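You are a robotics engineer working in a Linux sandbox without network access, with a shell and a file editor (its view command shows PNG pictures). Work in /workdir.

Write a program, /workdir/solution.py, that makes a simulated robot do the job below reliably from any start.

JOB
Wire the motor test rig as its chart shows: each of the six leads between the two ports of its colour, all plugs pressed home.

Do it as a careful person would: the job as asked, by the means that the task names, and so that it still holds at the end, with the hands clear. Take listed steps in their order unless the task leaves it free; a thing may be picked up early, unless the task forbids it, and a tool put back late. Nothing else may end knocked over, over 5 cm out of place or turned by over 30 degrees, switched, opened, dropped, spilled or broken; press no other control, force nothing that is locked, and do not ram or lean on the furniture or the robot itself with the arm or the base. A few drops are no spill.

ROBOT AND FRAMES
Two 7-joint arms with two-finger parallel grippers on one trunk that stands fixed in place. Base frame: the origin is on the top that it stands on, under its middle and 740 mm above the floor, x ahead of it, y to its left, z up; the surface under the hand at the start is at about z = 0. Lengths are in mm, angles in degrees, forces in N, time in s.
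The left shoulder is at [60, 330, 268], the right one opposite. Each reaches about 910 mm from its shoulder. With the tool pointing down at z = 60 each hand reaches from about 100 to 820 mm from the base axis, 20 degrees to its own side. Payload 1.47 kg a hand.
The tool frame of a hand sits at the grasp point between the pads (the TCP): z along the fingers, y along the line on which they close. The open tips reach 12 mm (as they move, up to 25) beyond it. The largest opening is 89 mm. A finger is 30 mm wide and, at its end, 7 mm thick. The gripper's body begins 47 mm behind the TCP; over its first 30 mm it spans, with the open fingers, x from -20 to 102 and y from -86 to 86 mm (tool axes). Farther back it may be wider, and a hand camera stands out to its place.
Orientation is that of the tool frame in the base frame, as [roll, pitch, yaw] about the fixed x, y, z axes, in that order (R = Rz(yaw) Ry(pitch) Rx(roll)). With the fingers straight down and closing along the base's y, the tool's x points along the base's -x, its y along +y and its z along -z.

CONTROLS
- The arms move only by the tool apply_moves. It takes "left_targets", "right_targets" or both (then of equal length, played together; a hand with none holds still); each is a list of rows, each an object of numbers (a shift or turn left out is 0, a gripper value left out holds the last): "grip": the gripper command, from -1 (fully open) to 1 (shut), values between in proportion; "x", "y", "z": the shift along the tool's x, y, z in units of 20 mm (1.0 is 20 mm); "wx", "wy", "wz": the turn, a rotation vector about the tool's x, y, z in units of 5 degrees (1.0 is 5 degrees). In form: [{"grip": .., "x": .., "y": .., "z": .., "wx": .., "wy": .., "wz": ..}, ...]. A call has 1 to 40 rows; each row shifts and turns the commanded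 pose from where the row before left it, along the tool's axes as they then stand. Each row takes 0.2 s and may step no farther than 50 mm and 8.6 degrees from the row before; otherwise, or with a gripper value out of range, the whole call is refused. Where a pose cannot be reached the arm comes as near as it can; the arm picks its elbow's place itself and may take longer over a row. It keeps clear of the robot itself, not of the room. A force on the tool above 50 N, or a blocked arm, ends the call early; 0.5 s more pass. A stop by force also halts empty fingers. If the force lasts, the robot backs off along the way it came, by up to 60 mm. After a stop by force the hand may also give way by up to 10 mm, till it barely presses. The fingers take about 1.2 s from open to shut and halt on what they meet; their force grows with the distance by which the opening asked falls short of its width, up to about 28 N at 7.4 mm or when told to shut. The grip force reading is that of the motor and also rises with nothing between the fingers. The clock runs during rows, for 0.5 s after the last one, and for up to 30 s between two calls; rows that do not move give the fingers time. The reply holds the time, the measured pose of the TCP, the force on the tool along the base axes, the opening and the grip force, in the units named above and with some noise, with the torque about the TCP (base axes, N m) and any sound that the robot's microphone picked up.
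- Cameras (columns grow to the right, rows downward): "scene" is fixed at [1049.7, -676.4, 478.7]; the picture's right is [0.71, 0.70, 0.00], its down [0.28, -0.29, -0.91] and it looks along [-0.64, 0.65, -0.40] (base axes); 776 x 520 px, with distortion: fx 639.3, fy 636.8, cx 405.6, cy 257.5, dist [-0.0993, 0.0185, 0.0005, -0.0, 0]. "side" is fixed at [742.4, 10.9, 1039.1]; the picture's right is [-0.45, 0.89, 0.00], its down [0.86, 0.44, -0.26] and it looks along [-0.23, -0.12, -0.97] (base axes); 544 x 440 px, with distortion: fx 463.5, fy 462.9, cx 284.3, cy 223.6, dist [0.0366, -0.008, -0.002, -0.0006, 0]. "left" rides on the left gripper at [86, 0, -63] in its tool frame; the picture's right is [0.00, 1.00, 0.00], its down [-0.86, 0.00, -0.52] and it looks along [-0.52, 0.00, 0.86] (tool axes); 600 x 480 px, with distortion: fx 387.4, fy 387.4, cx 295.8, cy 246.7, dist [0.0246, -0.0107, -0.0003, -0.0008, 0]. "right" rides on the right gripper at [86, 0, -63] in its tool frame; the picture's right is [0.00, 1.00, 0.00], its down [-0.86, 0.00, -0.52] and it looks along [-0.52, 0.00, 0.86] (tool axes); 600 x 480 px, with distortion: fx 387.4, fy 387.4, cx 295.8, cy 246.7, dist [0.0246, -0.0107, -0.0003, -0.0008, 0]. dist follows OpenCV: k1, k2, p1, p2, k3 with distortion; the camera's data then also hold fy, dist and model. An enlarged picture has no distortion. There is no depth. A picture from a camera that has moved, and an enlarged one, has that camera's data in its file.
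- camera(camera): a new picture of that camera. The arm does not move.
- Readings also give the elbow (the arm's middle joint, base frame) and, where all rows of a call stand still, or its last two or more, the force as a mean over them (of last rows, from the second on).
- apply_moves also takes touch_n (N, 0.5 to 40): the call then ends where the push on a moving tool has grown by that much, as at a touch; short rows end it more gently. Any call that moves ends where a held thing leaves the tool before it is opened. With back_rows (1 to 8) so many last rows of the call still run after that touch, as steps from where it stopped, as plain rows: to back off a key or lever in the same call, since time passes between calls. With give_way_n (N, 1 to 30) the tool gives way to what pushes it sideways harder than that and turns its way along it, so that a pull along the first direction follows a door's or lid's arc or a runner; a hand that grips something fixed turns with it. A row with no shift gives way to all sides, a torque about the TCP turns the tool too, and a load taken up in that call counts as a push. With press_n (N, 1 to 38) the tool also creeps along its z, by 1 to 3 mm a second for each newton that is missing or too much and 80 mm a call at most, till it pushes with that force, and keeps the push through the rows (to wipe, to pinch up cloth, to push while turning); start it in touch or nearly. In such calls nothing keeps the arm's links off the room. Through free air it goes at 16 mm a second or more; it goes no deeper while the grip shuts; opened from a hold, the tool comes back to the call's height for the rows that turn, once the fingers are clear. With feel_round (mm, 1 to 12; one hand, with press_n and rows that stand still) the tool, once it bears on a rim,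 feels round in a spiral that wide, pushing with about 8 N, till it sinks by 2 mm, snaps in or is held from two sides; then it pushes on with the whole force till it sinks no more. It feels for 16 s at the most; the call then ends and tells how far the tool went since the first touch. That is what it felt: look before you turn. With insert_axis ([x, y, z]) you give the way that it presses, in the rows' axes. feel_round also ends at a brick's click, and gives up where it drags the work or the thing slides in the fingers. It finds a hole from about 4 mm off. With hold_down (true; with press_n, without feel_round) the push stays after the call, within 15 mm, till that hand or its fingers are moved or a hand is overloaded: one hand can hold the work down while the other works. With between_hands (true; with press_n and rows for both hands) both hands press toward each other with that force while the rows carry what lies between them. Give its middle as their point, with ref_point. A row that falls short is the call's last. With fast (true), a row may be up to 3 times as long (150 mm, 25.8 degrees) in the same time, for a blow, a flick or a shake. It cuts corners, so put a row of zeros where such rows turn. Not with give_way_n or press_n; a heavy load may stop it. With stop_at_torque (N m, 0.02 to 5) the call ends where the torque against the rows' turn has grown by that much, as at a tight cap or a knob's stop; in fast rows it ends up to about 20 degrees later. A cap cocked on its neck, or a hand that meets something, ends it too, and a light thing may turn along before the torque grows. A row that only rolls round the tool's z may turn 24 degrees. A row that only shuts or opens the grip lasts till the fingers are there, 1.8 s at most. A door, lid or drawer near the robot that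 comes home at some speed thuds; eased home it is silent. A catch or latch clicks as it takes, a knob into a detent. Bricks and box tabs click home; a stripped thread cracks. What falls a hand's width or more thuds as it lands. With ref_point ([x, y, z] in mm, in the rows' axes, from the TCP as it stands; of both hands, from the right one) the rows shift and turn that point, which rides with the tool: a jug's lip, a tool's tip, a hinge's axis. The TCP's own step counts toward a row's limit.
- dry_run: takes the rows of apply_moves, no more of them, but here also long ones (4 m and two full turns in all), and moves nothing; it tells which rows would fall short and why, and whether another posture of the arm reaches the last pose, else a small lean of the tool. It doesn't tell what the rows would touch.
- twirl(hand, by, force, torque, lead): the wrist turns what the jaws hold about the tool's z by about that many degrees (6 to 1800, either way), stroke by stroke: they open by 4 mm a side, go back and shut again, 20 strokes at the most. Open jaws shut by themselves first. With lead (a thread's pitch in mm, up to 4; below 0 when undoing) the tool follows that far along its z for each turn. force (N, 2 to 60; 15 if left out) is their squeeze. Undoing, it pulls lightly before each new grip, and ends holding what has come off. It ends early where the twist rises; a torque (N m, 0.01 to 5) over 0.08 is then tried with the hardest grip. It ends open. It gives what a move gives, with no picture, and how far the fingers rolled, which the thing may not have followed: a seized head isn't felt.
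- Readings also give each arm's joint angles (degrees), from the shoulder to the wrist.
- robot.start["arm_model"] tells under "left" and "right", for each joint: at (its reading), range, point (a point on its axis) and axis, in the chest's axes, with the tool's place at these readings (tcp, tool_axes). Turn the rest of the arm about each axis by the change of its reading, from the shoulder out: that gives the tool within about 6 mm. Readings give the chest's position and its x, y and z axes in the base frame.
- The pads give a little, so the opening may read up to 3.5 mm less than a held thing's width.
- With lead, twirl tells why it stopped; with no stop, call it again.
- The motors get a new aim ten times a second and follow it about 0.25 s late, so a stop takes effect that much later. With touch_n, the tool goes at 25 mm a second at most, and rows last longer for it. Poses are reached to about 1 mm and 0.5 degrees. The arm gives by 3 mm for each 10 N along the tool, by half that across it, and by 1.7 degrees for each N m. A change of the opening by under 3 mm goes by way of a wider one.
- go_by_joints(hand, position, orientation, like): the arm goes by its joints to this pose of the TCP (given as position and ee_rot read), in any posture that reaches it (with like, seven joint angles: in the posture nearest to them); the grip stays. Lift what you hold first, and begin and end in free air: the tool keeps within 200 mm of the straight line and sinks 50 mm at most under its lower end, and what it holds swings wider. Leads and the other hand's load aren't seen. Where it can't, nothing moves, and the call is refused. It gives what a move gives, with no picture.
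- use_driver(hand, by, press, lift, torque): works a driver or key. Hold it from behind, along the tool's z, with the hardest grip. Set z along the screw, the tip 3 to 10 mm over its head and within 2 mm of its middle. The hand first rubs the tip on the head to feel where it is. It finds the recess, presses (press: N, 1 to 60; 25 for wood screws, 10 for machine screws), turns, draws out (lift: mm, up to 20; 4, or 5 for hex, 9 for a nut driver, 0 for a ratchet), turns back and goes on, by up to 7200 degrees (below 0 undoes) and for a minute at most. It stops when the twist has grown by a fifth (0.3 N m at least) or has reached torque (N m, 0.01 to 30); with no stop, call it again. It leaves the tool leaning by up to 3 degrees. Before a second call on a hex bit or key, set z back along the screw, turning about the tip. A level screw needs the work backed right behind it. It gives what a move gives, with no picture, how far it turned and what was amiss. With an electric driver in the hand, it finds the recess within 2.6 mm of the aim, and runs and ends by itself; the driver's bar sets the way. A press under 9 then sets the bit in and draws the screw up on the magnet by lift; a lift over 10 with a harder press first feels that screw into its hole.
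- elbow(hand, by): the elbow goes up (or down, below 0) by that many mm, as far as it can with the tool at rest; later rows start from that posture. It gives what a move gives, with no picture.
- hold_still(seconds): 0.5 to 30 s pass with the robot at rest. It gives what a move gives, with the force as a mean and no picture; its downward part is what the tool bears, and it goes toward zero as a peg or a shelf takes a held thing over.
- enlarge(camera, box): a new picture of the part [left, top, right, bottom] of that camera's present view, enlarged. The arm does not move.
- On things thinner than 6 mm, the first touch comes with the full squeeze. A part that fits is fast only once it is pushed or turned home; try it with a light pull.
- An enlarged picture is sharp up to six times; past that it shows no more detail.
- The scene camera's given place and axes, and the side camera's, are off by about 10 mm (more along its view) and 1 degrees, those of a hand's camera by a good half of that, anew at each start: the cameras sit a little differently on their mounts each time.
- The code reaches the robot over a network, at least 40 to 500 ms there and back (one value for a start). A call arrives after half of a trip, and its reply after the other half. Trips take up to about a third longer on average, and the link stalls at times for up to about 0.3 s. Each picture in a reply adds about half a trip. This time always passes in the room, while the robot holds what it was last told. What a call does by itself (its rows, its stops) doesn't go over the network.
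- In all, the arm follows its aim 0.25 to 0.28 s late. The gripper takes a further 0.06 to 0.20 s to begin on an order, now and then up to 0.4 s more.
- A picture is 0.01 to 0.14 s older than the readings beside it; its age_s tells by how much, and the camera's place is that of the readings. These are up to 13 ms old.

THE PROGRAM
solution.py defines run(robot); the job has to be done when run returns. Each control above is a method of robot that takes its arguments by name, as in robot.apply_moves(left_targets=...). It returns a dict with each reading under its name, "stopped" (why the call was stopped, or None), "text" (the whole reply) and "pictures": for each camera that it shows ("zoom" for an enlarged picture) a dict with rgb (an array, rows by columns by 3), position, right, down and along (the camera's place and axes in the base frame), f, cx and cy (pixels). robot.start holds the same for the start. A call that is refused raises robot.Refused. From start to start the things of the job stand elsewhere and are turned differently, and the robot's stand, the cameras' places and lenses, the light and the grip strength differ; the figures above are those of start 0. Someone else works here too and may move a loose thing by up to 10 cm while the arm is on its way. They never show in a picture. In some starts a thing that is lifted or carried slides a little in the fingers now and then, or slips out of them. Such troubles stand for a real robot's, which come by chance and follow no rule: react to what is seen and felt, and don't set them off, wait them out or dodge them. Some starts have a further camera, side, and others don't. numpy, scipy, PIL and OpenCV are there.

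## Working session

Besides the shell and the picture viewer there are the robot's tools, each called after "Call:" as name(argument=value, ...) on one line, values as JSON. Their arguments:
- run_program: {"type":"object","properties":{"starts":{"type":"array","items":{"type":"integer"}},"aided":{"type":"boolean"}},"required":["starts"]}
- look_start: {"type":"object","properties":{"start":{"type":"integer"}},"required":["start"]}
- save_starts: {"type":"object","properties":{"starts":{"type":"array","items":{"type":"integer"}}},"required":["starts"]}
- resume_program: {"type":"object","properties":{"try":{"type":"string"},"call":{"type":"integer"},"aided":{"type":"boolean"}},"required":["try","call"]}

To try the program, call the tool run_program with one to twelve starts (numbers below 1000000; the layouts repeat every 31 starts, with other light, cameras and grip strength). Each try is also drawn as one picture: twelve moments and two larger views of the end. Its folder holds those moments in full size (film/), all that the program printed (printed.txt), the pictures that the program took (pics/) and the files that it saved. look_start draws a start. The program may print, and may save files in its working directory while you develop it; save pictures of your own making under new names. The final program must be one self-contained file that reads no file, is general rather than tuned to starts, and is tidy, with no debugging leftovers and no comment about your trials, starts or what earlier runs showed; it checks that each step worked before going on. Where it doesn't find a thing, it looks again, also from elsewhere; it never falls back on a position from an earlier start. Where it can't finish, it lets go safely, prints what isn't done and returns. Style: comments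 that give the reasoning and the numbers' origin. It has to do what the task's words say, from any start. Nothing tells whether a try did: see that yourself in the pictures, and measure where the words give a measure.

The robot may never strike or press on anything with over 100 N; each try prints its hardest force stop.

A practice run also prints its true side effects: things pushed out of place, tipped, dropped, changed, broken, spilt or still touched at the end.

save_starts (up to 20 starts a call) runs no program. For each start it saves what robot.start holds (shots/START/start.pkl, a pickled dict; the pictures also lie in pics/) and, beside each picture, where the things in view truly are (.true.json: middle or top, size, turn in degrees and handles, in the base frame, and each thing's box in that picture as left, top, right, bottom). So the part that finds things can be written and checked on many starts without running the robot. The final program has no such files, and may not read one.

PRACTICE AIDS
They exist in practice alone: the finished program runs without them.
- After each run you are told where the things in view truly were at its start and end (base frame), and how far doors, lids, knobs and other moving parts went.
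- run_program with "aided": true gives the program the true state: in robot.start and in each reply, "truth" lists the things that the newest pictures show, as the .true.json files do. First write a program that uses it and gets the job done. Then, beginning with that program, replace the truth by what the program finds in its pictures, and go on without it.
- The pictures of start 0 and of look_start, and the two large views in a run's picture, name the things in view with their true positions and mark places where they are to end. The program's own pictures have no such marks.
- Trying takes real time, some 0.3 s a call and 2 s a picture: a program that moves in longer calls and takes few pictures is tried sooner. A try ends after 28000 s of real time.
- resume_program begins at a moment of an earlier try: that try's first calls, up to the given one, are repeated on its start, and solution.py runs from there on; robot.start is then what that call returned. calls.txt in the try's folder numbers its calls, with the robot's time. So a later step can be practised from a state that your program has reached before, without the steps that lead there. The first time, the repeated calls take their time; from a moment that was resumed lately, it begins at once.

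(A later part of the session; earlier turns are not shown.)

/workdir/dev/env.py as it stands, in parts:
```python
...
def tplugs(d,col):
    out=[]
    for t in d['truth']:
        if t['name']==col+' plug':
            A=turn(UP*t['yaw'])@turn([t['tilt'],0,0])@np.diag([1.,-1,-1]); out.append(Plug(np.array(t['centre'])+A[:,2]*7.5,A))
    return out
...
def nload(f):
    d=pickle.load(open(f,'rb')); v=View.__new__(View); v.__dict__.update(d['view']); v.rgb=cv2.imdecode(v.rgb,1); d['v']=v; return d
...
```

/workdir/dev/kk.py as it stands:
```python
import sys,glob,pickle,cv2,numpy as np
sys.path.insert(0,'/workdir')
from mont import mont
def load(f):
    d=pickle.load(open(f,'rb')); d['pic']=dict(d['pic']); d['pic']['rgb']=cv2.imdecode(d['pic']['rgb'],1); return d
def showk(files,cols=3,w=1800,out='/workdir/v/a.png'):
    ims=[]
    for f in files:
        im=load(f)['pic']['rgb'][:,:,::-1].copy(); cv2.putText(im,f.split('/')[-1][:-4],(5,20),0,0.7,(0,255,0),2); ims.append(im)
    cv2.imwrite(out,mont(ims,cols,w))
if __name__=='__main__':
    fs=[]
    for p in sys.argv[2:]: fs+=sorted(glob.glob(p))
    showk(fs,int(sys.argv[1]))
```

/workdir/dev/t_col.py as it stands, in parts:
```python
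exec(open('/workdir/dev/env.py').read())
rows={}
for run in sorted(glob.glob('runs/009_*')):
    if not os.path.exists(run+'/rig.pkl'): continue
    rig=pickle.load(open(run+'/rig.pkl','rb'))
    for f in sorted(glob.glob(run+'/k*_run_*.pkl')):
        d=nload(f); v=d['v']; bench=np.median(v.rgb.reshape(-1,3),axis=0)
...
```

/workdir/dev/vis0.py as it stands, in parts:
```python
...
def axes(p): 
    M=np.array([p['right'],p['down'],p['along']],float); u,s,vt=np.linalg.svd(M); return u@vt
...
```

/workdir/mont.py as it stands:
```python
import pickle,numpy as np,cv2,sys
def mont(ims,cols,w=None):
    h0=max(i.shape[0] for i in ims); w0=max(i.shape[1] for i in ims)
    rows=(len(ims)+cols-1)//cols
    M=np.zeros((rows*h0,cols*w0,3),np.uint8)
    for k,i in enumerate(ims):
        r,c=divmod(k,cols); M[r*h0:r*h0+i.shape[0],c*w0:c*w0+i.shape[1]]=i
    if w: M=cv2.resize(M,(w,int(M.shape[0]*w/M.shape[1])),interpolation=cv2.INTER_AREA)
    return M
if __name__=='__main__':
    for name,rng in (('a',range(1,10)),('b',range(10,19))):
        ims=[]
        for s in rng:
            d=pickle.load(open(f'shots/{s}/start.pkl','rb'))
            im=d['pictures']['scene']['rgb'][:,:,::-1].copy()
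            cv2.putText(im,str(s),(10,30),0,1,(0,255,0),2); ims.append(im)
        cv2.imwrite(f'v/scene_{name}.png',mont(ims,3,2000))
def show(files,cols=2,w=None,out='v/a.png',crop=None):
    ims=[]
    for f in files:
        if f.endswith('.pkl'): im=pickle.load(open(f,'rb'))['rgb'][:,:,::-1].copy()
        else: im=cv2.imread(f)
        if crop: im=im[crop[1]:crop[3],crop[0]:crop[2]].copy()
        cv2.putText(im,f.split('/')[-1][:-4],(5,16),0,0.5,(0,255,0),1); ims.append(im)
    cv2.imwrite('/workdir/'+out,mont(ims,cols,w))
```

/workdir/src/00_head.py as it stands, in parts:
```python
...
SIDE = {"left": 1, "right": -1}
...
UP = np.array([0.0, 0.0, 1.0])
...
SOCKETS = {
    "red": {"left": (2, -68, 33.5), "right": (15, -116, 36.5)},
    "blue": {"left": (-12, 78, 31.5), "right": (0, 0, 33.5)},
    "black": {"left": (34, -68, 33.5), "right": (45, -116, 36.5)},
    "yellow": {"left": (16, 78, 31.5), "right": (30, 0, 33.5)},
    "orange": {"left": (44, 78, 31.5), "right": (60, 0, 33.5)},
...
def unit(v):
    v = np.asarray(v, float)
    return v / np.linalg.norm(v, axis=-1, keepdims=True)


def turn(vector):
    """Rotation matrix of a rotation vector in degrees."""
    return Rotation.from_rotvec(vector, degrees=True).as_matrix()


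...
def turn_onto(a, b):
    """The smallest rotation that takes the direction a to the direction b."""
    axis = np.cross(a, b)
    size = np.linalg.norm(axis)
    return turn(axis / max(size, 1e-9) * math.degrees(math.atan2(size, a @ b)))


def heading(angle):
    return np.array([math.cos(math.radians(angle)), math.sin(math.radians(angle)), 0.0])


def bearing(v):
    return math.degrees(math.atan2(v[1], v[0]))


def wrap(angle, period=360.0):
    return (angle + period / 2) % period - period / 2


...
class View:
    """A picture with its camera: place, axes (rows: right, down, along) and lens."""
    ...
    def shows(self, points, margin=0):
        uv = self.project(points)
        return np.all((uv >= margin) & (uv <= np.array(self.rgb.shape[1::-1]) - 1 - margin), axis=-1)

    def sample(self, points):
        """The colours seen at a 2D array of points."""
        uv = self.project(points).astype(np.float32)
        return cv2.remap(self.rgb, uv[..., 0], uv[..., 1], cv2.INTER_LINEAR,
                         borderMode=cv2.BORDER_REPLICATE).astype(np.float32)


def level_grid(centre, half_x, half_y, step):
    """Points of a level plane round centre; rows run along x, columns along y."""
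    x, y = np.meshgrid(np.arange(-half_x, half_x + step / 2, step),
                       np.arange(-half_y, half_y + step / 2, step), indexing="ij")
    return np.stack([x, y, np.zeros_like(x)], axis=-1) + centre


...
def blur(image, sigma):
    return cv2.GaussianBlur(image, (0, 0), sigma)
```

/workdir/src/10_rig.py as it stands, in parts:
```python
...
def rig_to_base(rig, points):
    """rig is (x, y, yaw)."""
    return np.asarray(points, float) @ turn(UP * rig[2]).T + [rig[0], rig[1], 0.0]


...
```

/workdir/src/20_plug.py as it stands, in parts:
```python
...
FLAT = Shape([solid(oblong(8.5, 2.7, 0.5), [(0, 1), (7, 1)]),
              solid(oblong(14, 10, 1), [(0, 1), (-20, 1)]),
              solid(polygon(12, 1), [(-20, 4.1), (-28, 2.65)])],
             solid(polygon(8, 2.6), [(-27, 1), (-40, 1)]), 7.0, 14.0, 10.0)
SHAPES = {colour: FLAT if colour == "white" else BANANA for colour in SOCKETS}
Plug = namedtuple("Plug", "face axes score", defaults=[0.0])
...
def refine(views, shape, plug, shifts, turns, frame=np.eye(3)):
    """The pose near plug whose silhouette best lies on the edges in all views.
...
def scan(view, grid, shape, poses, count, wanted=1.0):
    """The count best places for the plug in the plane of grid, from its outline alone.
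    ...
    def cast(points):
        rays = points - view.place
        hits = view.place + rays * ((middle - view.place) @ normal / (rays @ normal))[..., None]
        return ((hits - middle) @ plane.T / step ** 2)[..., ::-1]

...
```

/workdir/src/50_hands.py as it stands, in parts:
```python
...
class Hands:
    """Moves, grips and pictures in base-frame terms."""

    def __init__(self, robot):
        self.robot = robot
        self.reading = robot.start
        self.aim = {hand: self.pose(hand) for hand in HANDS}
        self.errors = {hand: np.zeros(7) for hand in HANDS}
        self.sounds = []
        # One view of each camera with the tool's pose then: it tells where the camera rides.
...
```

View /workdir/v/a.png

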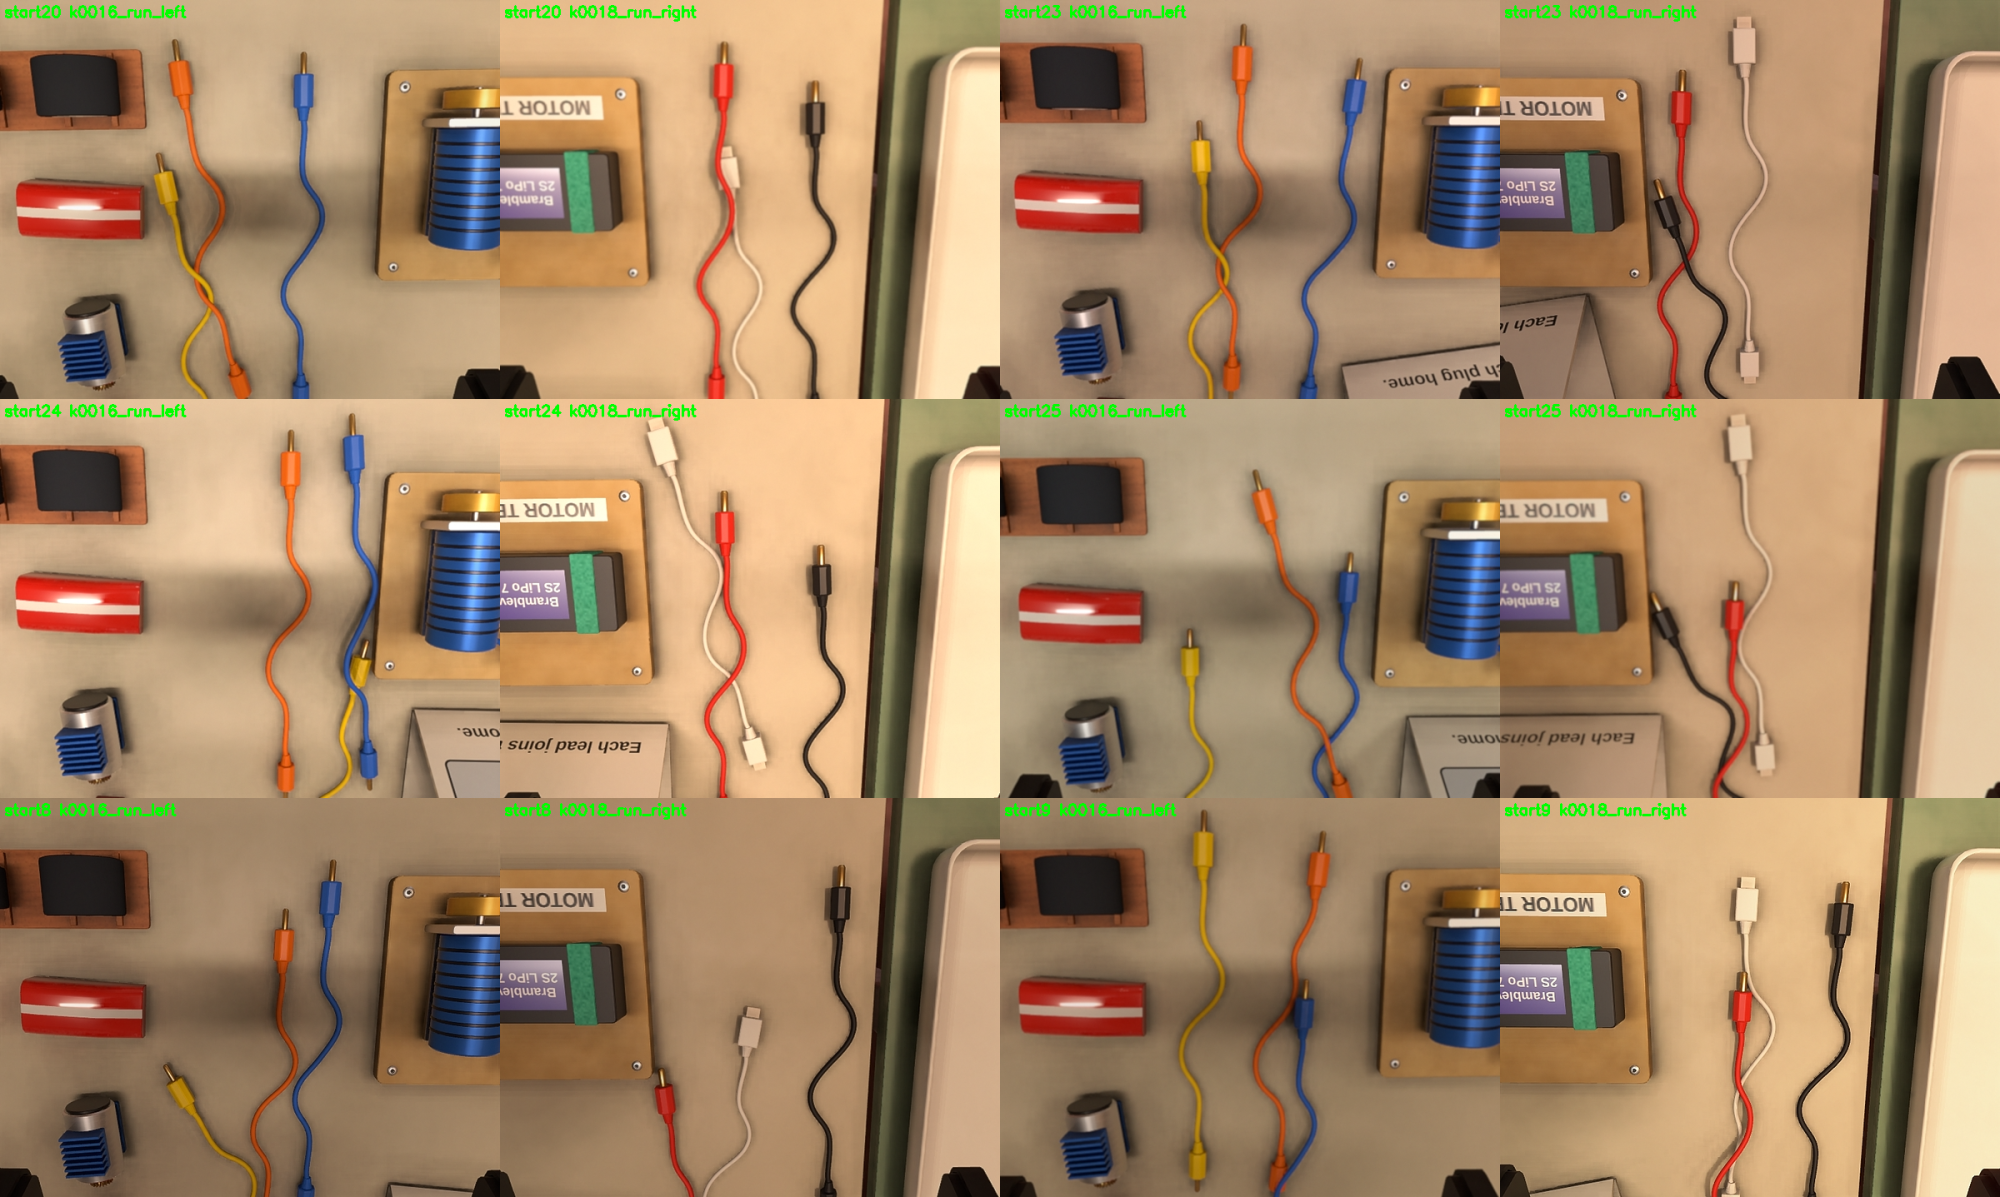

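```bash
cd /workdir; cat > dev/t_chart.py <<'E'
exec(open('/workdir/dev/env.py').read())
ims=[]
for s in (0,2,4,8,9,11,14,15,20,23,24,25):
    d=pickle.load(open(f'shots/{s}/start.pkl','rb')); v=View(d['pictures']['side'])
    g=level_grid(np.array([330,0,0.]),300,480,2.0); im=v.sample(g)[::-1,::-1,::-1].astype(np.uint8).copy()
    for x in range(100,601,100): cv2.line(im,(0,int((630-x)/2)),(12,int((630-x)/2)),(0,255,0),1)
    cv2.putText(im,str(s),(15,20),0,.7,(0,255,0),2); ims.append(im)
A=mont(ims,4,1924)
run='runs/009_start23'; rig=pickle.load(open(run+'/rig.pkl','rb'))
out=[]
for f in sorted(glob.glob(run+'/k*_run_*.pkl'))[::2]:
    d=nload(f); v=d['v']; s=SIDE[d['hand']]
    for z in (0,12):
        g=rig_to_base(rig,level_grid(np.array([10,-30+s*200,z]),100,60,.25)); im=v.sample(g)[::-1,::-1,::-1].astype(np.uint8).copy()
        for x in range(-80,101,20): cv2.line(im,(0,int((110-x)*4)),(480,int((110-x)*4)),(0,255,0),1); cv2.putText(im,str(x),(0,int((110-x)*4)),0,.5,(0,0,0),1)
        for y in range(-30+s*200-50,-30+s*200+60,20): c=int((-30+s*200+60-y)*4); cv2.line(im,(c,0),(c,800),(0,255,0),1); cv2.putText(im,str(y),(c,15),0,.5,(0,0,0),1)
        out.append(im)
cv2.imwrite('v/a.png',np.vstack([A,mont(out,4,1924)]))
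E
python dev/t_chart.py
```

```text
(no output)
```

View /workdir/v/a.png

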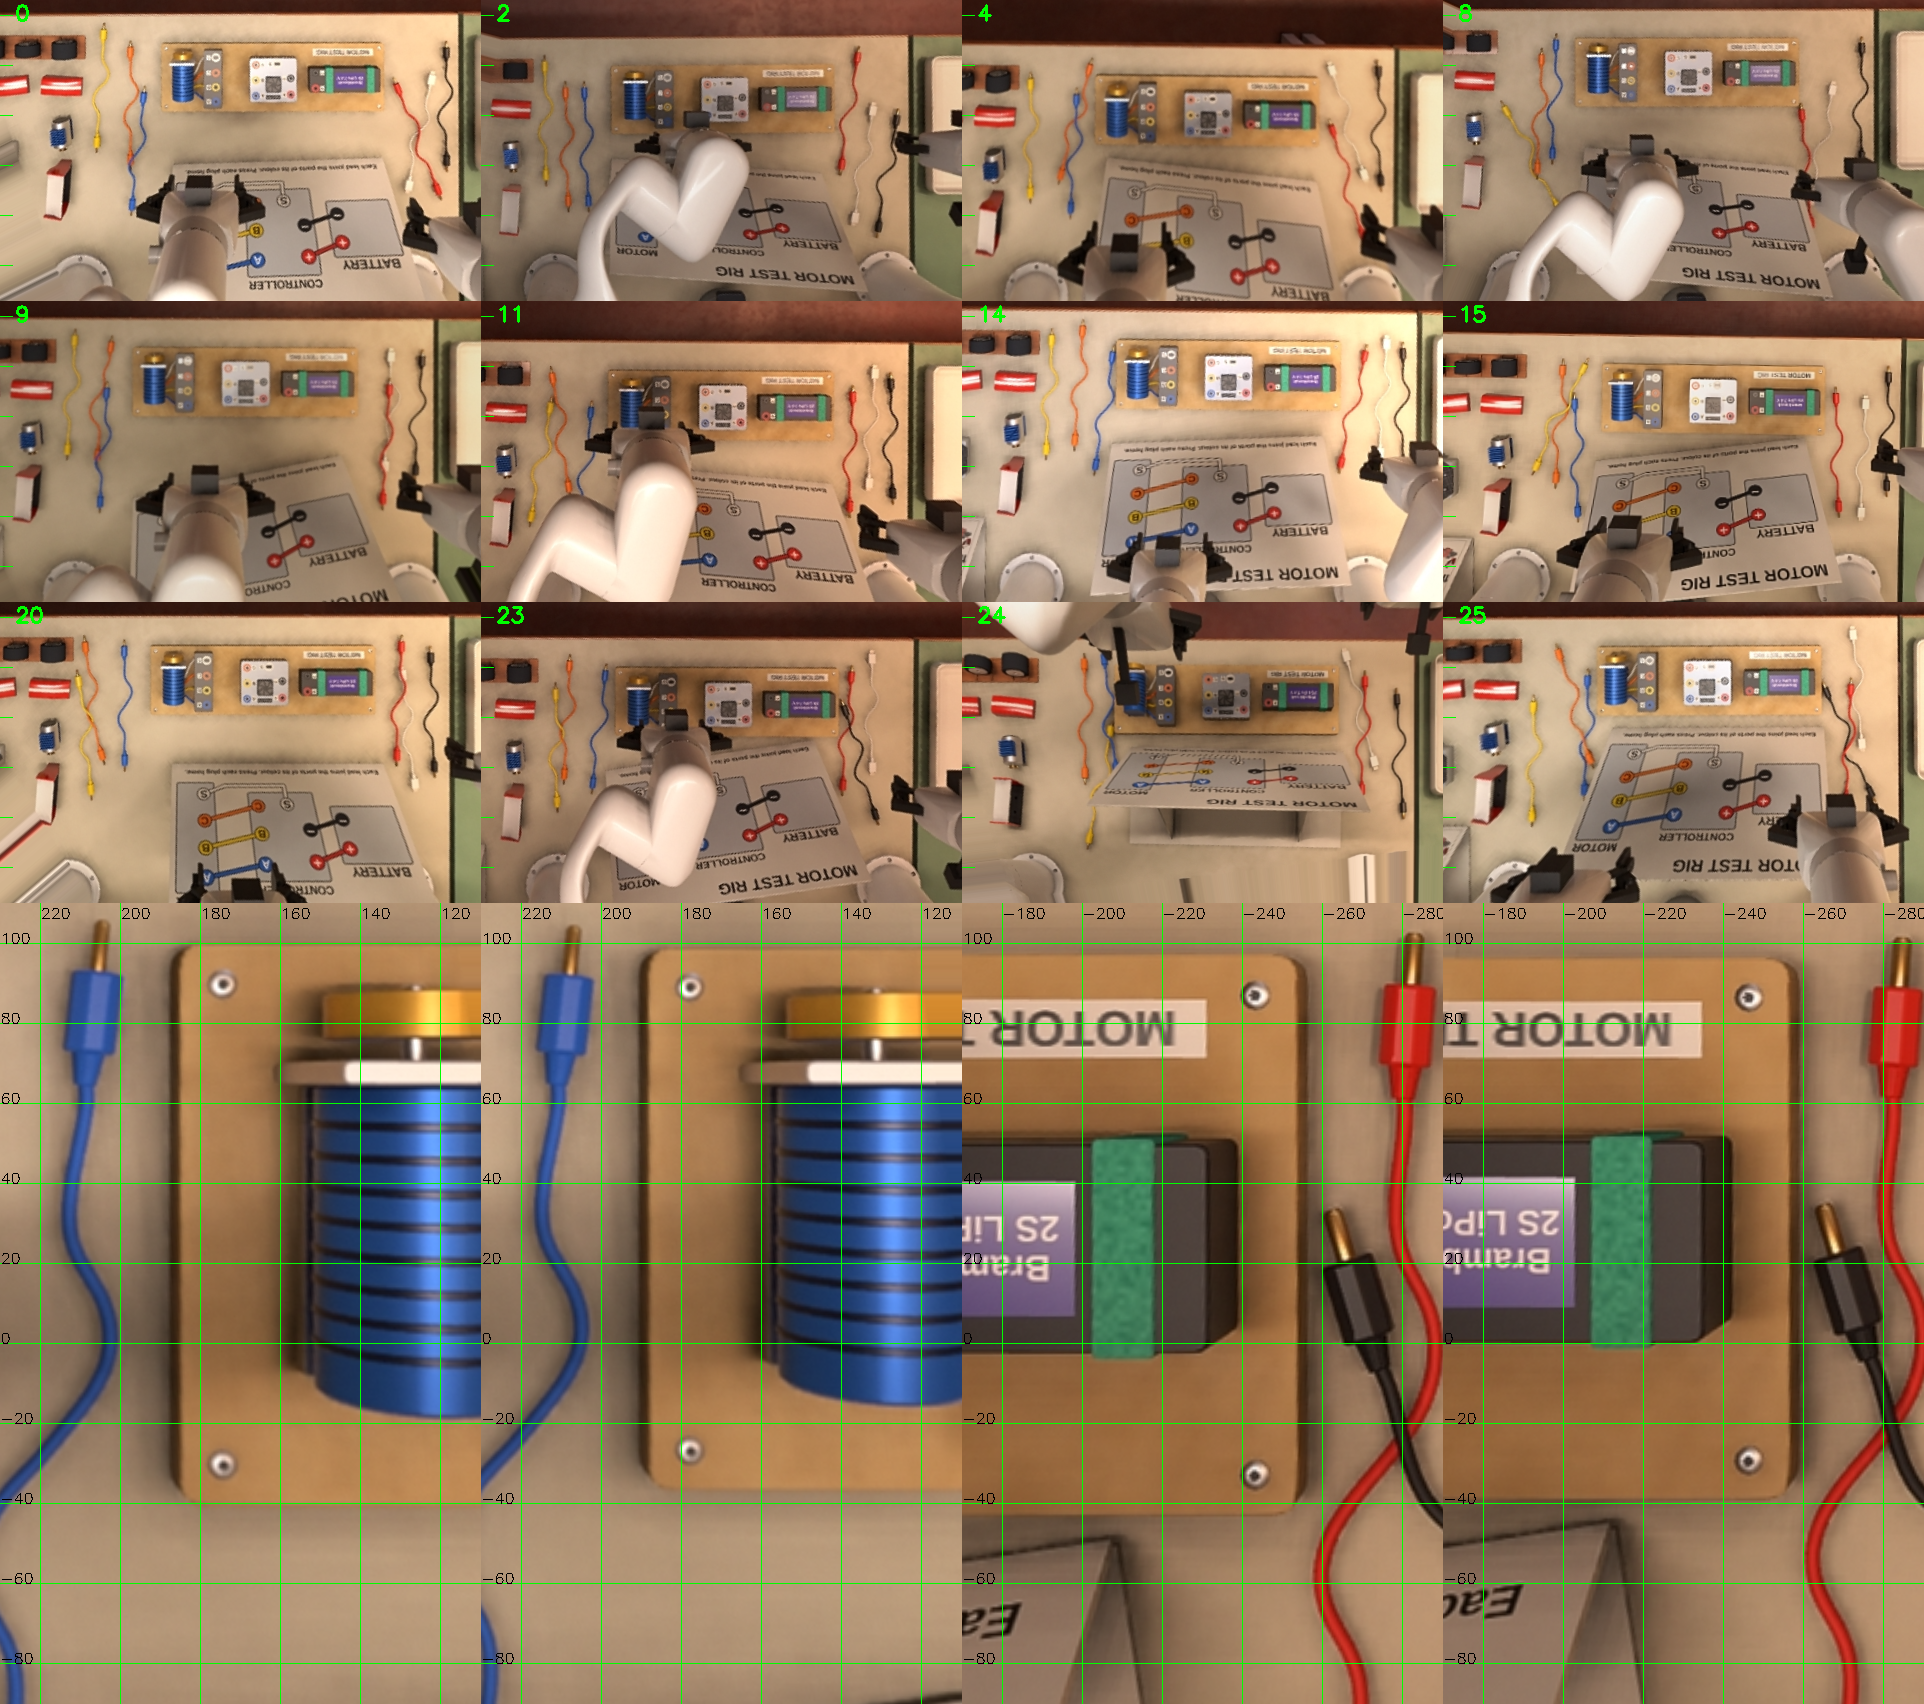

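```bash
cd /workdir; cat > src/30_find.py <<'E'


# ------------------------------------------------------------ finding plugs

# Hue of each lead against the bench, as the bearing of (log red/green, log green/blue).
HUES = {"red": 0, "orange": 45, "yellow": 86, "blue": -125}


def has_colour(rgb, bench, colour):
    """Which pixels have the lead's colour; judged against the bench, to cancel light and cast."""
    ratio = np.log((rgb + 8) / (bench + 8))
    warm, bright = ratio[..., 0] - ratio[..., 1], ratio[..., 1] - ratio[..., 2]
    coloured = np.hypot(warm, bright) > 0.33
    if colour not in HUES:
        return ~coloured & ((ratio.max(axis=-1) < -0.35) == (colour == "black"))
    off = {name: np.abs(wrap(np.degrees(np.arctan2(bright, warm)) - hue)) for name, hue in HUES.items()}
    return coloured & (off[colour] <= np.minimum(35, np.min(list(off.values()), axis=0)))


def body_middle(plug):
    return plug.face - 10 * plug.axes[:, 2]


def colour_share(view, plug, bench, colour):
    """The share of the plug's body that has the colour."""
    along, across = np.meshgrid(np.arange(-7, 8), np.arange(-4, 5))
    side = unit(np.cross(plug.axes[:, 2], plug.face - view.place))
    points = body_middle(plug) + along[..., None] * plug.axes[:, 2] + across[..., None] * side
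    return has_colour(view.sample(points), bench, colour).mean()


def lying(angle):
    """The axes of a plug that lies flat with its pin towards angle."""
    return np.stack([heading(angle + 90), UP, heading(angle)], axis=1)


def standing(angle=0.0):
    """The axes of a plug that points down with its width towards angle."""
    return np.stack([heading(angle), heading(angle - 90), -UP], axis=1)


def scan_bench(view, centre, reach, colour, heights):
    """Likely places of the colour's plugs, lying within reach of centre at these heights."""
    grid = level_grid(centre, *reach, 1.0)
    top = view.sample(grid)
    bench = np.median(top[view.shows(grid)], axis=0)
    wanted = blur(has_colour(top, bench, colour).astype(np.float32), 2.5)
    sight = (centre - view.place) / (centre - view.place)[2]
    poses = [Plug(centre + sight * (height - centre[2]), lying(angle))
             for height in heights for angle in np.arange(0, 360, 7.5)]
    return scan(view, grid, SHAPES[colour], poses, 4, wanted), bench


def fit_lying(views, shape, guess):
    """The exact pose of a plug on the bench; it may rest askew on another lead."""
    fits = [refine(views, shape, guess._replace(face=guess.face + shift * guess.axes[:, 2]),
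                   (1.5, 2, 2), (4, 4, 8), guess.axes) for shift in (0, 4, -4)]
    return max(fits, key=lambda fit: fit.score)


def scan_air(view, centre, reach, shape):
    """Likely places of a plug that hangs within reach of centre; the depth is only rough."""
    sight = unit(centre - view.place)
    across = unit(np.cross(sight, UP))
    plane = level_grid(np.zeros(3), reach + 30, reach + 12, 0.7)
    grid = centre + plane[..., :1] * np.cross(sight, across) + plane[..., 1:2] * across
    rolls = (0, 35, 90) if shape is FLAT else (11,)
    poses = [Plug(view.place + (centre - view.place) * depth,
                  turn(np.cross(UP, across) * tilt) @ standing(bearing(across) + roll))
             for depth in 1.08 ** np.arange(-round(reach / 16), round(reach / 16) + 1)
             for tilt in (-14, -7, 0, 7, 14) for roll in rolls]
    return scan(view, grid, shape, poses, 3)


def fit_hanging(views, shape, candidates):
    """The pose of a hanging plug from its likely places in two views, or None."""
    pairs = []
    for a in candidates[0]:
        for b in candidates[1]:
            rays = np.stack([unit(a.face - views[0].place), -unit(b.face - views[1].place)], axis=1)
            lengths = np.linalg.lstsq(rays, views[1].place - views[0].place, rcond=None)[0]
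            ends = (views[0].place + lengths[0] * rays[:, 0], views[1].place - lengths[1] * rays[:, 1])
            if np.linalg.norm(ends[0] - ends[1]) < 6 and np.linalg.norm(ends[1] - b.face) < 45:
                pairs.append((a.score + b.score, np.mean(ends, axis=0), unit(a.axes[:, 2] + b.axes[:, 2])))
    if not pairs:
        return None
    _, face, pin = max(pairs, key=lambda pair: pair[0])
    fits = [refine(views, shape, Plug(face, turn_onto(-UP, pin) @ standing(roll)), (2, 2, 2), (5, 5, 10))
            for roll in (range(0, 180, 30) if shape is FLAT else (0, 22))]
    return max(fits, key=lambda fit: fit.score)
E
cat > dev/t_tab.py <<'E'
exec(open('/workdir/dev/env.py').read())
ims=[]
for run in sorted(glob.glob('runs/009_*')):
    if not os.path.exists(run+'/rig.pkl'): continue
    rig=pickle.load(open(run+'/rig.pkl','rb'))
    for f in sorted(glob.glob(run+'/k*_run_*.pkl'))[::2]:
        d=nload(f); v=d['v']; h=d['hand']; c=rig_to_base(rig,[20,275 if h=='left' else -325,6]); o=[]
        for col in SOCKETS:
            t0=time.time(); C,bench=scan_bench(v,c,(150,130),col,[6]); dt=time.time()-t0
            T=tplugs(d,col); s=[]
            for k in C:
                if k.score<0.12: continue
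                g=refine([v],SHAPES[col],k,(1.5,2,2),(4,4,8),k.axes)
                e=min([np.linalg.norm(body_middle(k)-body_middle(t)) for t in T]+[99])
                s.append(f"{k.score:.2f}/{g.score:.2f}/{colour_share(v,g,bench,col):.1f}"+(f"[{e:.0f}]" if e<15 else f"({k.face[0]:.0f},{k.face[1]:.0f})"))
            if s: o.append(col[:3]+' '+' '.join(s))
        print(run[9:],h,' | '.join(o))
print(dt)
E
python dev/t_tab.py
```

```text
start11 left red 0.46/0.61/1.0(400,422) 0.46/0.60/1.0(398,393) 0.46/0.61/1.0(398,414) 0.45/0.66/0.8(425,404) | blu 0.64/0.84/1.0[1] 0.56/0.71/1.0[1] 0.43/0.72/1.0[7] 0.40/0.83/1.0[5] | bla 0.51/0.47/1.0(408,188) 0.51/0.37/0.8(414,188) 0.49/0.62/0.9(404,221) 0.49/0.61/0.9(398,221) | yel 0.67/0.84/1.0[1] 0.57/0.68/1.0[1] 0.45/0.62/1.0[10] 0.44/0.69/1.0[5] | ora 0.70/0.89/1.0[2] 0.58/0.71/1.0[1] 0.44/0.55/0.8[8] 0.43/0.70/1.0[6] | whi 0.43/0.51/0.4(330,405) 0.40/0.56/1.0(415,429) 0.40/0.27/0.7(458,223) 0.40/0.50/0.4(337,406)
start11 right red 0.68/0.86/1.0[2] 0.61/0.76/1.0[1] 0.48/0.75/1.0[9] 0.47/0.85/1.0[8] | blu 0.21/0.15/0.3(428,-171) 0.19/0.28/0.4(420,-170) 0.17/0.26/0.5(399,-170) 0.17/0.27/0.8(409,-166) | bla 0.58/0.64/1.0(279,-403) 0.58/0.63/1.0(391,-403) 0.57/0.85/0.9[1] 0.57/0.64/1.0(318,-403) | whi 0.56/0.88/1.0[3] 0.52/0.56/0.9(411,-219) 0.51/0.48/0.7(445,-219) 0.45/0.47/0.7(439,-219)
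start16 left red 0.47/0.59/1.0(447,371) 0.46/0.59/1.0(445,343) 0.46/0.61/1.0(444,361) 0.44/0.55/0.8(473,367) | blu 0.65/0.83/1.0[1] 0.58/0.69/1.0[0] 0.46/0.51/0.8[11] 0.42/0.69/1.0[6] | bla 0.47/0.44/1.0(456,137) 0.44/0.40/0.8(445,170) 0.43/0.50/0.9(476,138) 0.43/0.50/0.8(464,136) | yel 0.66/0.79/1.0[1] 0.57/0.70/1.0[1] 0.45/0.62/0.9[11] 0.44/0.70/1.0[5] | ora 0.64/0.87/1.0[1] 0.56/0.69/1.0[1] 0.55/0.68/1.0[2] 0.55/0.84/1.0[2] | whi 0.45/0.44/0.9(372,353) 0.44/0.50/0.5(379,354) 0.44/0.71/1.0(384,256) 0.43/0.51/1.0(399,261)
start16 right red 0.64/0.83/1.0[0] 0.59/0.73/1.0[1] 0.57/0.85/1.0[2] 0.55/0.71/1.0[1] | blu 0.23/0.18/0.3(477,-221) 0.21/0.28/0.8(458,-217) 0.20/0.32/0.6(470,-221) 0.17/0.29/0.4(449,-221) | bla 0.66/0.84/1.0[1] 0.59/0.62/1.0(479,-455) 0.59/0.65/1.0(468,-261) 0.58/0.62/1.0(417,-455) | ora 0.15/0.54/0.1(461,-278) 0.15/0.47/0.2(480,-276) 0.13/0.58/0.2(456,-279) 0.12/0.45/0.1(451,-278) | whi 0.56/0.87/1.0(537,-367) 0.49/0.52/0.7(495,-270) 0.47/0.38/0.5(493,-468) 0.46/0.69/1.0(528,-235)
start18 left red 0.52/0.61/1.0(395,372) 0.49/0.67/0.8(422,356) 0.47/0.61/1.0(395,366) 0.46/0.61/1.0(395,351) | blu 0.60/0.83/1.0[1] 0.51/0.66/1.0[1] 0.40/0.66/1.0[9] 0.40/0.66/1.0[4] | bla 0.46/0.44/0.6(406,139) 0.45/0.43/0.8(417,172) 0.45/0.44/0.8(395,172) 0.44/0.59/0.8(388,172) | yel 0.68/0.84/1.0[1] 0.57/0.64/1.0[2] 0.52/0.65/1.0[2] 0.48/0.77/1.0[4] | ora 0.61/0.87/1.0[2] 0.54/0.69/1.0[1] 0.44/0.62/1.0[10] 0.41/0.87/1.0[8] | whi 0.44/0.49/0.5(329,355) 0.43/0.59/0.9(405,378) 0.42/0.46/0.9(272,138) 0.41/0.45/0.9(283,137)
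start18 right red 0.62/0.86/1.0[1] 0.57/0.75/1.0[0] 0.48/0.63/1.0[8] 0.46/0.86/1.0[7] | blu 0.21/0.22/0.9(428,-220) 0.20/0.29/0.6(420,-220) 0.18/0.26/0.9(409,-216) 0.16/0.19/0.3(435,-220) | bla 0.64/0.86/1.0[0] 0.59/0.66/1.0(392,-454) 0.58/0.64/1.0(386,-454) 0.57/0.63/1.0(404,-454) | yel 0.15/0.67/0.0(495,-296) | ora 0.15/0.63/0.2(423,-277) 0.15/0.46/0.2(443,-277) 0.15/0.41/0.1(407,-277) 0.14/0.38/0.1(428,-275) | whi 0.57/0.84/1.0[3] 0.50/0.52/0.8(446,-269) 0.49/0.38/0.9(412,-269) 0.45/0.42/0.6(442,-467)
start20 left red 0.49/0.57/1.0(447,372) 0.47/0.60/1.0(446,363) 0.45/0.57/0.7(473,357) 0.44/0.60/1.0(446,347) | blu 0.71/0.90/1.0[1] 0.58/0.70/1.0[1] 0.46/0.62/1.0[9] 0.42/0.56/1.0[8] | bla 0.48/0.43/0.8(456,139) 0.45/0.38/0.6(462,139) 0.44/0.49/0.9(471,138) 0.43/0.42/0.7(477,140) | yel 0.64/0.83/1.0[2] 0.55/0.69/1.0[2] 0.43/0.59/0.8[10] 0.43/0.64/0.9[6] | ora 0.68/0.88/1.0[2] 0.58/0.70/1.0[2] 0.48/0.71/1.0[2] 0.47/0.60/1.0[2] | whi 0.43/0.48/0.5(379,355) 0.42/0.49/0.9(373,355) 0.41/0.61/0.9(456,378) 0.41/0.61/0.9(462,375)
start20 right red 0.65/0.83/1.0[1] 0.60/0.72/1.0[1] 0.51/0.64/1.0[7] 0.48/0.64/1.0[10] | blu 0.22/0.12/0.1(478,-220) 0.20/0.27/0.8(458,-216) 0.19/0.23/0.3(472,-220) 0.16/0.30/0.9(483,-221) | bla 0.64/0.84/1.0[1] 0.59/0.65/1.0(441,-454) 0.59/0.63/1.0(362,-454) 0.58/0.64/1.0(368,-454) | ora 0.15/0.27/0.1(462,-277) 0.15/0.47/0.1(484,-277) 0.15/0.53/0.1(479,-275) 0.13/0.52/0.1(501,-277) | whi 0.51/0.62/1.0(497,-335) 0.49/0.69/1.0(528,-234) 0.49/0.58/1.0(485,-336) 0.48/0.54/0.8(495,-269)
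start23 left red 0.49/0.64/1.0(395,393) 0.49/0.64/0.8(422,407) 0.48/0.60/1.0(395,411) 0.48/0.57/1.0(396,418) | blu 0.66/0.87/1.0[2] 0.55/0.73/1.0[1] 0.44/0.61/1.0[10] 0.39/0.50/1.0[9] | bla 0.44/0.44/0.9(405,188) 0.41/0.44/0.7(427,189) 0.41/0.42/0.6(433,189) 0.41/0.42/0.7(421,189) | yel 0.67/0.83/1.0[2] 0.53/0.64/1.0[2] 0.43/0.52/0.9[11] 0.40/0.61/0.7[15] | ora 0.67/0.88/1.0[3] 0.56/0.68/1.0[2] 0.55/0.68/1.0[4] 0.50/0.82/1.0[4] | whi 0.46/0.57/1.0(447,231) 0.45/0.53/0.9(322,403) 0.43/0.53/1.0(486,223) 0.43/0.60/0.9(411,424)
start23 right red 0.63/0.88/1.0[1] 0.59/0.76/1.0[1] 0.49/0.65/1.0[8] 0.46/0.87/1.0[6] | blu 0.22/0.25/0.8(427,-171) 0.20/0.26/0.8(408,-166) 0.17/0.24/0.8(422,-170) 0.16/0.34/0.6(411,-171) | bla 0.61/0.83/1.0[1] 0.59/0.64/1.0(360,-404) 0.58/0.52/1.0(413,-404) 0.58/0.64/1.0(437,-403) | ora 0.13/0.20/0.1(425,-227) 0.13/0.19/0.1(431,-225) 0.12/0.56/0.1(450,-227) | whi 0.62/0.78/1.0(290,-297) 0.59/0.89/1.0(526,-293) 0.46/0.46/0.7(445,-219) 0.44/0.46/0.9(439,-219)
start24 left red 0.46/0.60/1.0(395,372) 0.45/0.59/1.0(396,367) 0.45/0.62/1.0(395,360) 0.45/0.54/0.8(422,357) | blu 0.72/0.88/1.0[2] 0.61/0.73/1.0[1] 0.60/0.85/1.0[3] 0.55/0.64/1.0[3] | bla 0.46/0.56/0.9(406,138) 0.43/0.58/0.8(401,171) 0.41/0.46/0.7(413,138) 0.40/0.39/0.6(426,139) | yel 0.43/0.65/0.9[2] 0.43/0.56/0.9[2] 0.34/0.64/0.9[3] 0.34/0.56/0.9[6] | ora 0.73/0.89/1.0[2] 0.58/0.69/1.0[1] 0.51/0.77/1.0[2] 0.49/0.70/1.0[1] | whi 0.47/0.56/0.9(318,177) 0.45/0.58/1.0(323,178) 0.45/0.59/0.9(307,177) 0.43/0.56/0.9(313,178)
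start24 right red 0.64/0.85/1.0[1] 0.58/0.74/1.0[1] 0.45/0.61/0.7[9] 0.44/0.86/1.0[7] | blu 0.23/0.23/0.2(427,-220) 0.20/0.34/0.6(419,-220) 0.19/0.28/0.8(408,-216) 0.16/0.22/0.5(434,-220) | bla 0.66/0.83/1.0[1] 0.59/0.65/1.0(282,-454) 0.59/0.65/1.0(392,-453) 0.58/0.64/1.0(386,-453) | ora 0.15/0.54/0.1(418,-278) 0.14/0.56/0.1(437,-277) 0.13/0.56/0.1(408,-277) 0.13/0.47/0.1(423,-277) | whi 0.57/0.88/1.0(525,-289) 0.55/0.78/1.0(297,-351) 0.50/0.45/0.6(445,-269) 0.47/0.51/0.9(412,-269)
start25 left red 0.50/0.59/1.0(449,372) 0.49/0.61/1.0(449,353) 0.47/0.62/1.0(449,364) 0.46/0.61/1.0(449,347) | blu 0.68/0.82/1.0[1] 0.62/0.71/1.0[1] 0.50/0.63/0.8[8] 0.43/0.63/0.8[7] | bla 0.51/0.48/0.9(466,139) 0.50/0.50/1.0(460,139) 0.45/0.34/0.5(451,171) 0.45/0.42/0.6(486,139) | yel 0.69/0.81/1.0[1] 0.61/0.68/1.0[2] 0.45/0.81/1.0[9] 0.44/0.69/1.0[8] | ora 0.67/0.87/1.0[1] 0.57/0.67/1.0[2] 0.44/0.63/1.0[7] 0.41/0.87/1.0[5] | whi 0.42/0.58/1.0(466,379) 0.42/0.55/0.9(459,378) 0.41/0.49/0.4(382,354) 0.41/0.50/1.0(430,182)
start25 right red 0.59/0.75/1.0[1] 0.56/0.65/1.0[1] 0.46/0.66/1.0[6] 0.41/0.55/1.0[10] | blu 0.22/0.23/0.2(478,-221) 0.19/0.27/0.0(472,-221) 0.18/0.25/0.5(449,-221) 0.17/0.25/0.8(458,-217) | bla 0.57/0.61/1.0(474,-451) 0.56/0.62/1.0(465,-451) 0.55/0.47/1.0(445,-451) 0.55/0.57/1.0(511,-452) | yel 0.26/0.51/0.3(462,-283) 0.21/0.53/0.3(482,-277) 0.20/0.53/0.0(461,-278) 0.16/0.44/0.3(478,-273) | whi 0.50/0.87/1.0(577,-338) 0.49/0.43/0.9(495,-269) 0.48/0.76/1.0(342,-355) 0.47/0.58/1.0(462,-269)
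start29 left red 0.49/0.61/1.0(449,371) 0.46/0.62/1.0(449,365) 0.45/0.47/1.0(470,371) 0.45/0.63/0.8(471,354) | blu 0.70/0.88/1.0[1] 0.58/0.70/1.0[1] 0.49/0.62/0.8[10] 0.43/0.61/0.8[14] | bla 0.56/0.51/1.0(457,137) 0.52/0.36/0.9(463,137) 0.48/0.46/0.8(452,170) 0.48/0.47/0.9(472,170) | yel 0.65/0.82/1.0[3] 0.58/0.71/1.0[3] 0.39/0.72/1.0[5] 0.39/0.70/1.0[10] | ora 0.60/0.89/1.0[2] 0.53/0.68/1.0[3] 0.42/0.61/0.9[7] 0.38/0.89/1.0[6] | whi 0.42/0.61/0.9(459,374) 0.41/0.61/0.9(464,373) 0.40/0.67/1.0(463,358) 0.39/0.53/0.9(460,352)
start29 right red 0.64/0.84/1.0[1] 0.58/0.74/1.0[1] 0.50/0.74/1.0[6] 0.45/0.85/1.0[4] | blu 0.21/0.21/0.6(479,-221) 0.19/0.28/0.6(471,-221) 0.19/0.28/0.8(459,-217) 0.17/0.30/0.7(462,-222) | bla 0.60/0.84/1.0[2] 0.59/0.61/1.0(457,-453) 0.57/0.61/1.0(470,-453) 0.57/0.63/1.0(415,-453) | ora 0.13/0.42/0.1(453,-278) 0.12/0.46/0.1(474,-276) | whi 0.58/0.89/1.0(549,-348) 0.48/0.55/0.8(496,-269) 0.43/0.48/0.0(505,-466) 0.43/0.59/0.7(462,-269)
start4 left red 0.48/0.59/1.0(397,422) 0.48/0.67/0.8(423,407) 0.47/0.58/1.0(397,416) 0.46/0.65/0.9(423,423) | blu 0.72/0.86/1.0[1] 0.58/0.69/1.0[1] 0.49/0.59/0.7[10] 0.43/0.53/0.9[10] | bla 0.51/0.57/0.9(405,189) 0.47/0.31/0.8(411,189) 0.46/0.43/0.9(391,222) 0.45/0.46/0.8(411,222) | yel 0.71/0.86/1.0[1] 0.58/0.69/1.0[1] 0.43/0.60/1.0[9] 0.40/0.87/1.0[7] | ora 0.70/0.87/1.0[1] 0.66/0.86/1.0[2] 0.57/0.72/1.0[1] 0.54/0.65/1.0[2] | whi 0.44/0.46/0.8(272,194) 0.43/0.52/0.4(328,405) 0.43/0.59/0.9(405,428) 0.42/0.61/0.9(416,246)
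start4 right red 0.64/0.80/1.0[1] 0.52/0.72/1.0[1] 0.43/0.72/1.0[6] 0.43/0.73/1.0[5] | blu 0.22/0.10/0.4(428,-170) 0.20/0.30/0.6(421,-170) 0.19/0.27/0.9(409,-166) 0.16/0.09/0.3(436,-170) | bla 0.64/0.85/1.0[1] 0.58/0.65/1.0(431,-404) 0.57/0.55/1.0(398,-404) 0.57/0.65/1.0(359,-404) | ora 0.13/0.56/0.2(405,-228) 0.12/0.38/0.2(425,-225) | whi 0.52/0.89/1.0(521,-250) 0.52/0.78/1.0(295,-322) 0.51/0.54/0.9(413,-219) 0.50/0.40/0.7(446,-219)
start8 left red 0.48/0.58/1.0(448,420) 0.48/0.58/1.0(448,412) 0.45/0.63/1.0(448,393) 0.44/0.61/0.8(475,405) | blu 0.67/0.90/1.0[1] 0.60/0.71/1.0[1] 0.44/0.60/1.0[7] 0.38/0.72/1.0[7] | bla 0.51/0.37/0.6(457,188) 0.50/0.53/0.9(465,188) 0.45/0.48/0.8(449,221) 0.45/0.44/0.7(470,221) | yel 0.69/0.79/1.0[1] 0.56/0.71/1.0[1] 0.43/0.60/0.9[8] 0.39/0.73/1.0[12] | ora 0.68/0.88/1.0[1] 0.59/0.66/1.0[1] 0.44/0.68/1.0[5] 0.42/0.57/0.9[10] | whi 0.44/0.42/0.8(381,405) 0.43/0.57/0.9(458,428) 0.41/0.56/0.9(465,429) 0.40/0.48/1.0(461,406)
start8 right red 0.60/0.87/1.0[1] 0.52/0.69/1.0[1] 0.46/0.69/1.0[5] 0.46/0.65/0.9[9] | blu 0.24/0.30/0.4(478,-170) 0.19/0.29/0.8(459,-166) 0.18/0.14/0.2(472,-170) 0.16/0.25/0.8(483,-171) | bla 0.62/0.86/1.0[1] 0.59/0.64/1.0(329,-403) 0.58/0.58/1.0(461,-404) 0.58/0.60/1.0(438,-403) | yel 0.12/0.59/0.1(530,-354) | ora 0.13/0.44/0.2(531,-228) 0.12/0.57/0.2(467,-228) 0.12/0.63/0.2(396,-233) 0.12/0.54/0.2(487,-228) | whi 0.53/0.86/1.0(452,-296) 0.48/0.47/0.8(495,-219) 0.46/0.54/0.7(462,-219) 0.42/0.49/0.9(487,-219)
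start9 left red 0.47/0.58/1.0(448,422) 0.46/0.56/1.0(448,416) 0.45/0.54/1.0(448,393) 0.45/0.62/1.0(445,411) | blu 0.58/0.78/1.0[1] 0.54/0.67/1.0[2] 0.45/0.67/1.0[4] 0.43/0.67/1.0[8] | bla 0.49/0.47/1.0(457,189) 0.48/0.33/1.0(464,189) 0.46/0.46/0.9(448,222) 0.46/0.52/0.9(462,222) | yel 0.63/0.87/1.0[1] 0.59/0.82/1.0[2] 0.58/0.67/1.0[1] 0.53/0.65/1.0[1] | ora 0.69/0.87/1.0[2] 0.60/0.70/1.0[1] 0.48/0.60/1.0[9] 0.46/0.59/0.9[5] | whi 0.46/0.55/0.9(373,404) 0.42/0.56/0.9(457,428) 0.41/0.60/1.0(463,426) 0.41/0.47/0.7(380,405)
start9 right red 0.60/0.81/1.0[0] 0.57/0.65/1.0[1] 0.48/0.71/1.0[5] 0.44/0.63/1.0[11] | blu 0.20/0.32/0.7(471,-170) 0.20/0.12/0.1(478,-170) 0.17/0.28/0.9(459,-166) 0.16/0.12/0.2(486,-170) | bla 0.58/0.66/1.0(335,-405) 0.57/0.61/1.0(411,-402) 0.56/0.59/1.0(466,-404) 0.56/0.07/1.0(447,-403) | yel 0.14/0.69/0.0(532,-356) 0.14/0.63/0.1(473,-292) | ora 0.13/0.40/0.1(456,-228) 0.13/0.57/0.1(467,-228) 0.13/0.48/0.1(474,-228) 0.13/0.31/0.2(515,-228) | whi 0.53/0.89/1.0(540,-294) 0.50/0.52/0.7(496,-219) 0.48/0.54/0.8(462,-219) 0.45/0.49/0.7(490,-219)
0.46851515769958496
```

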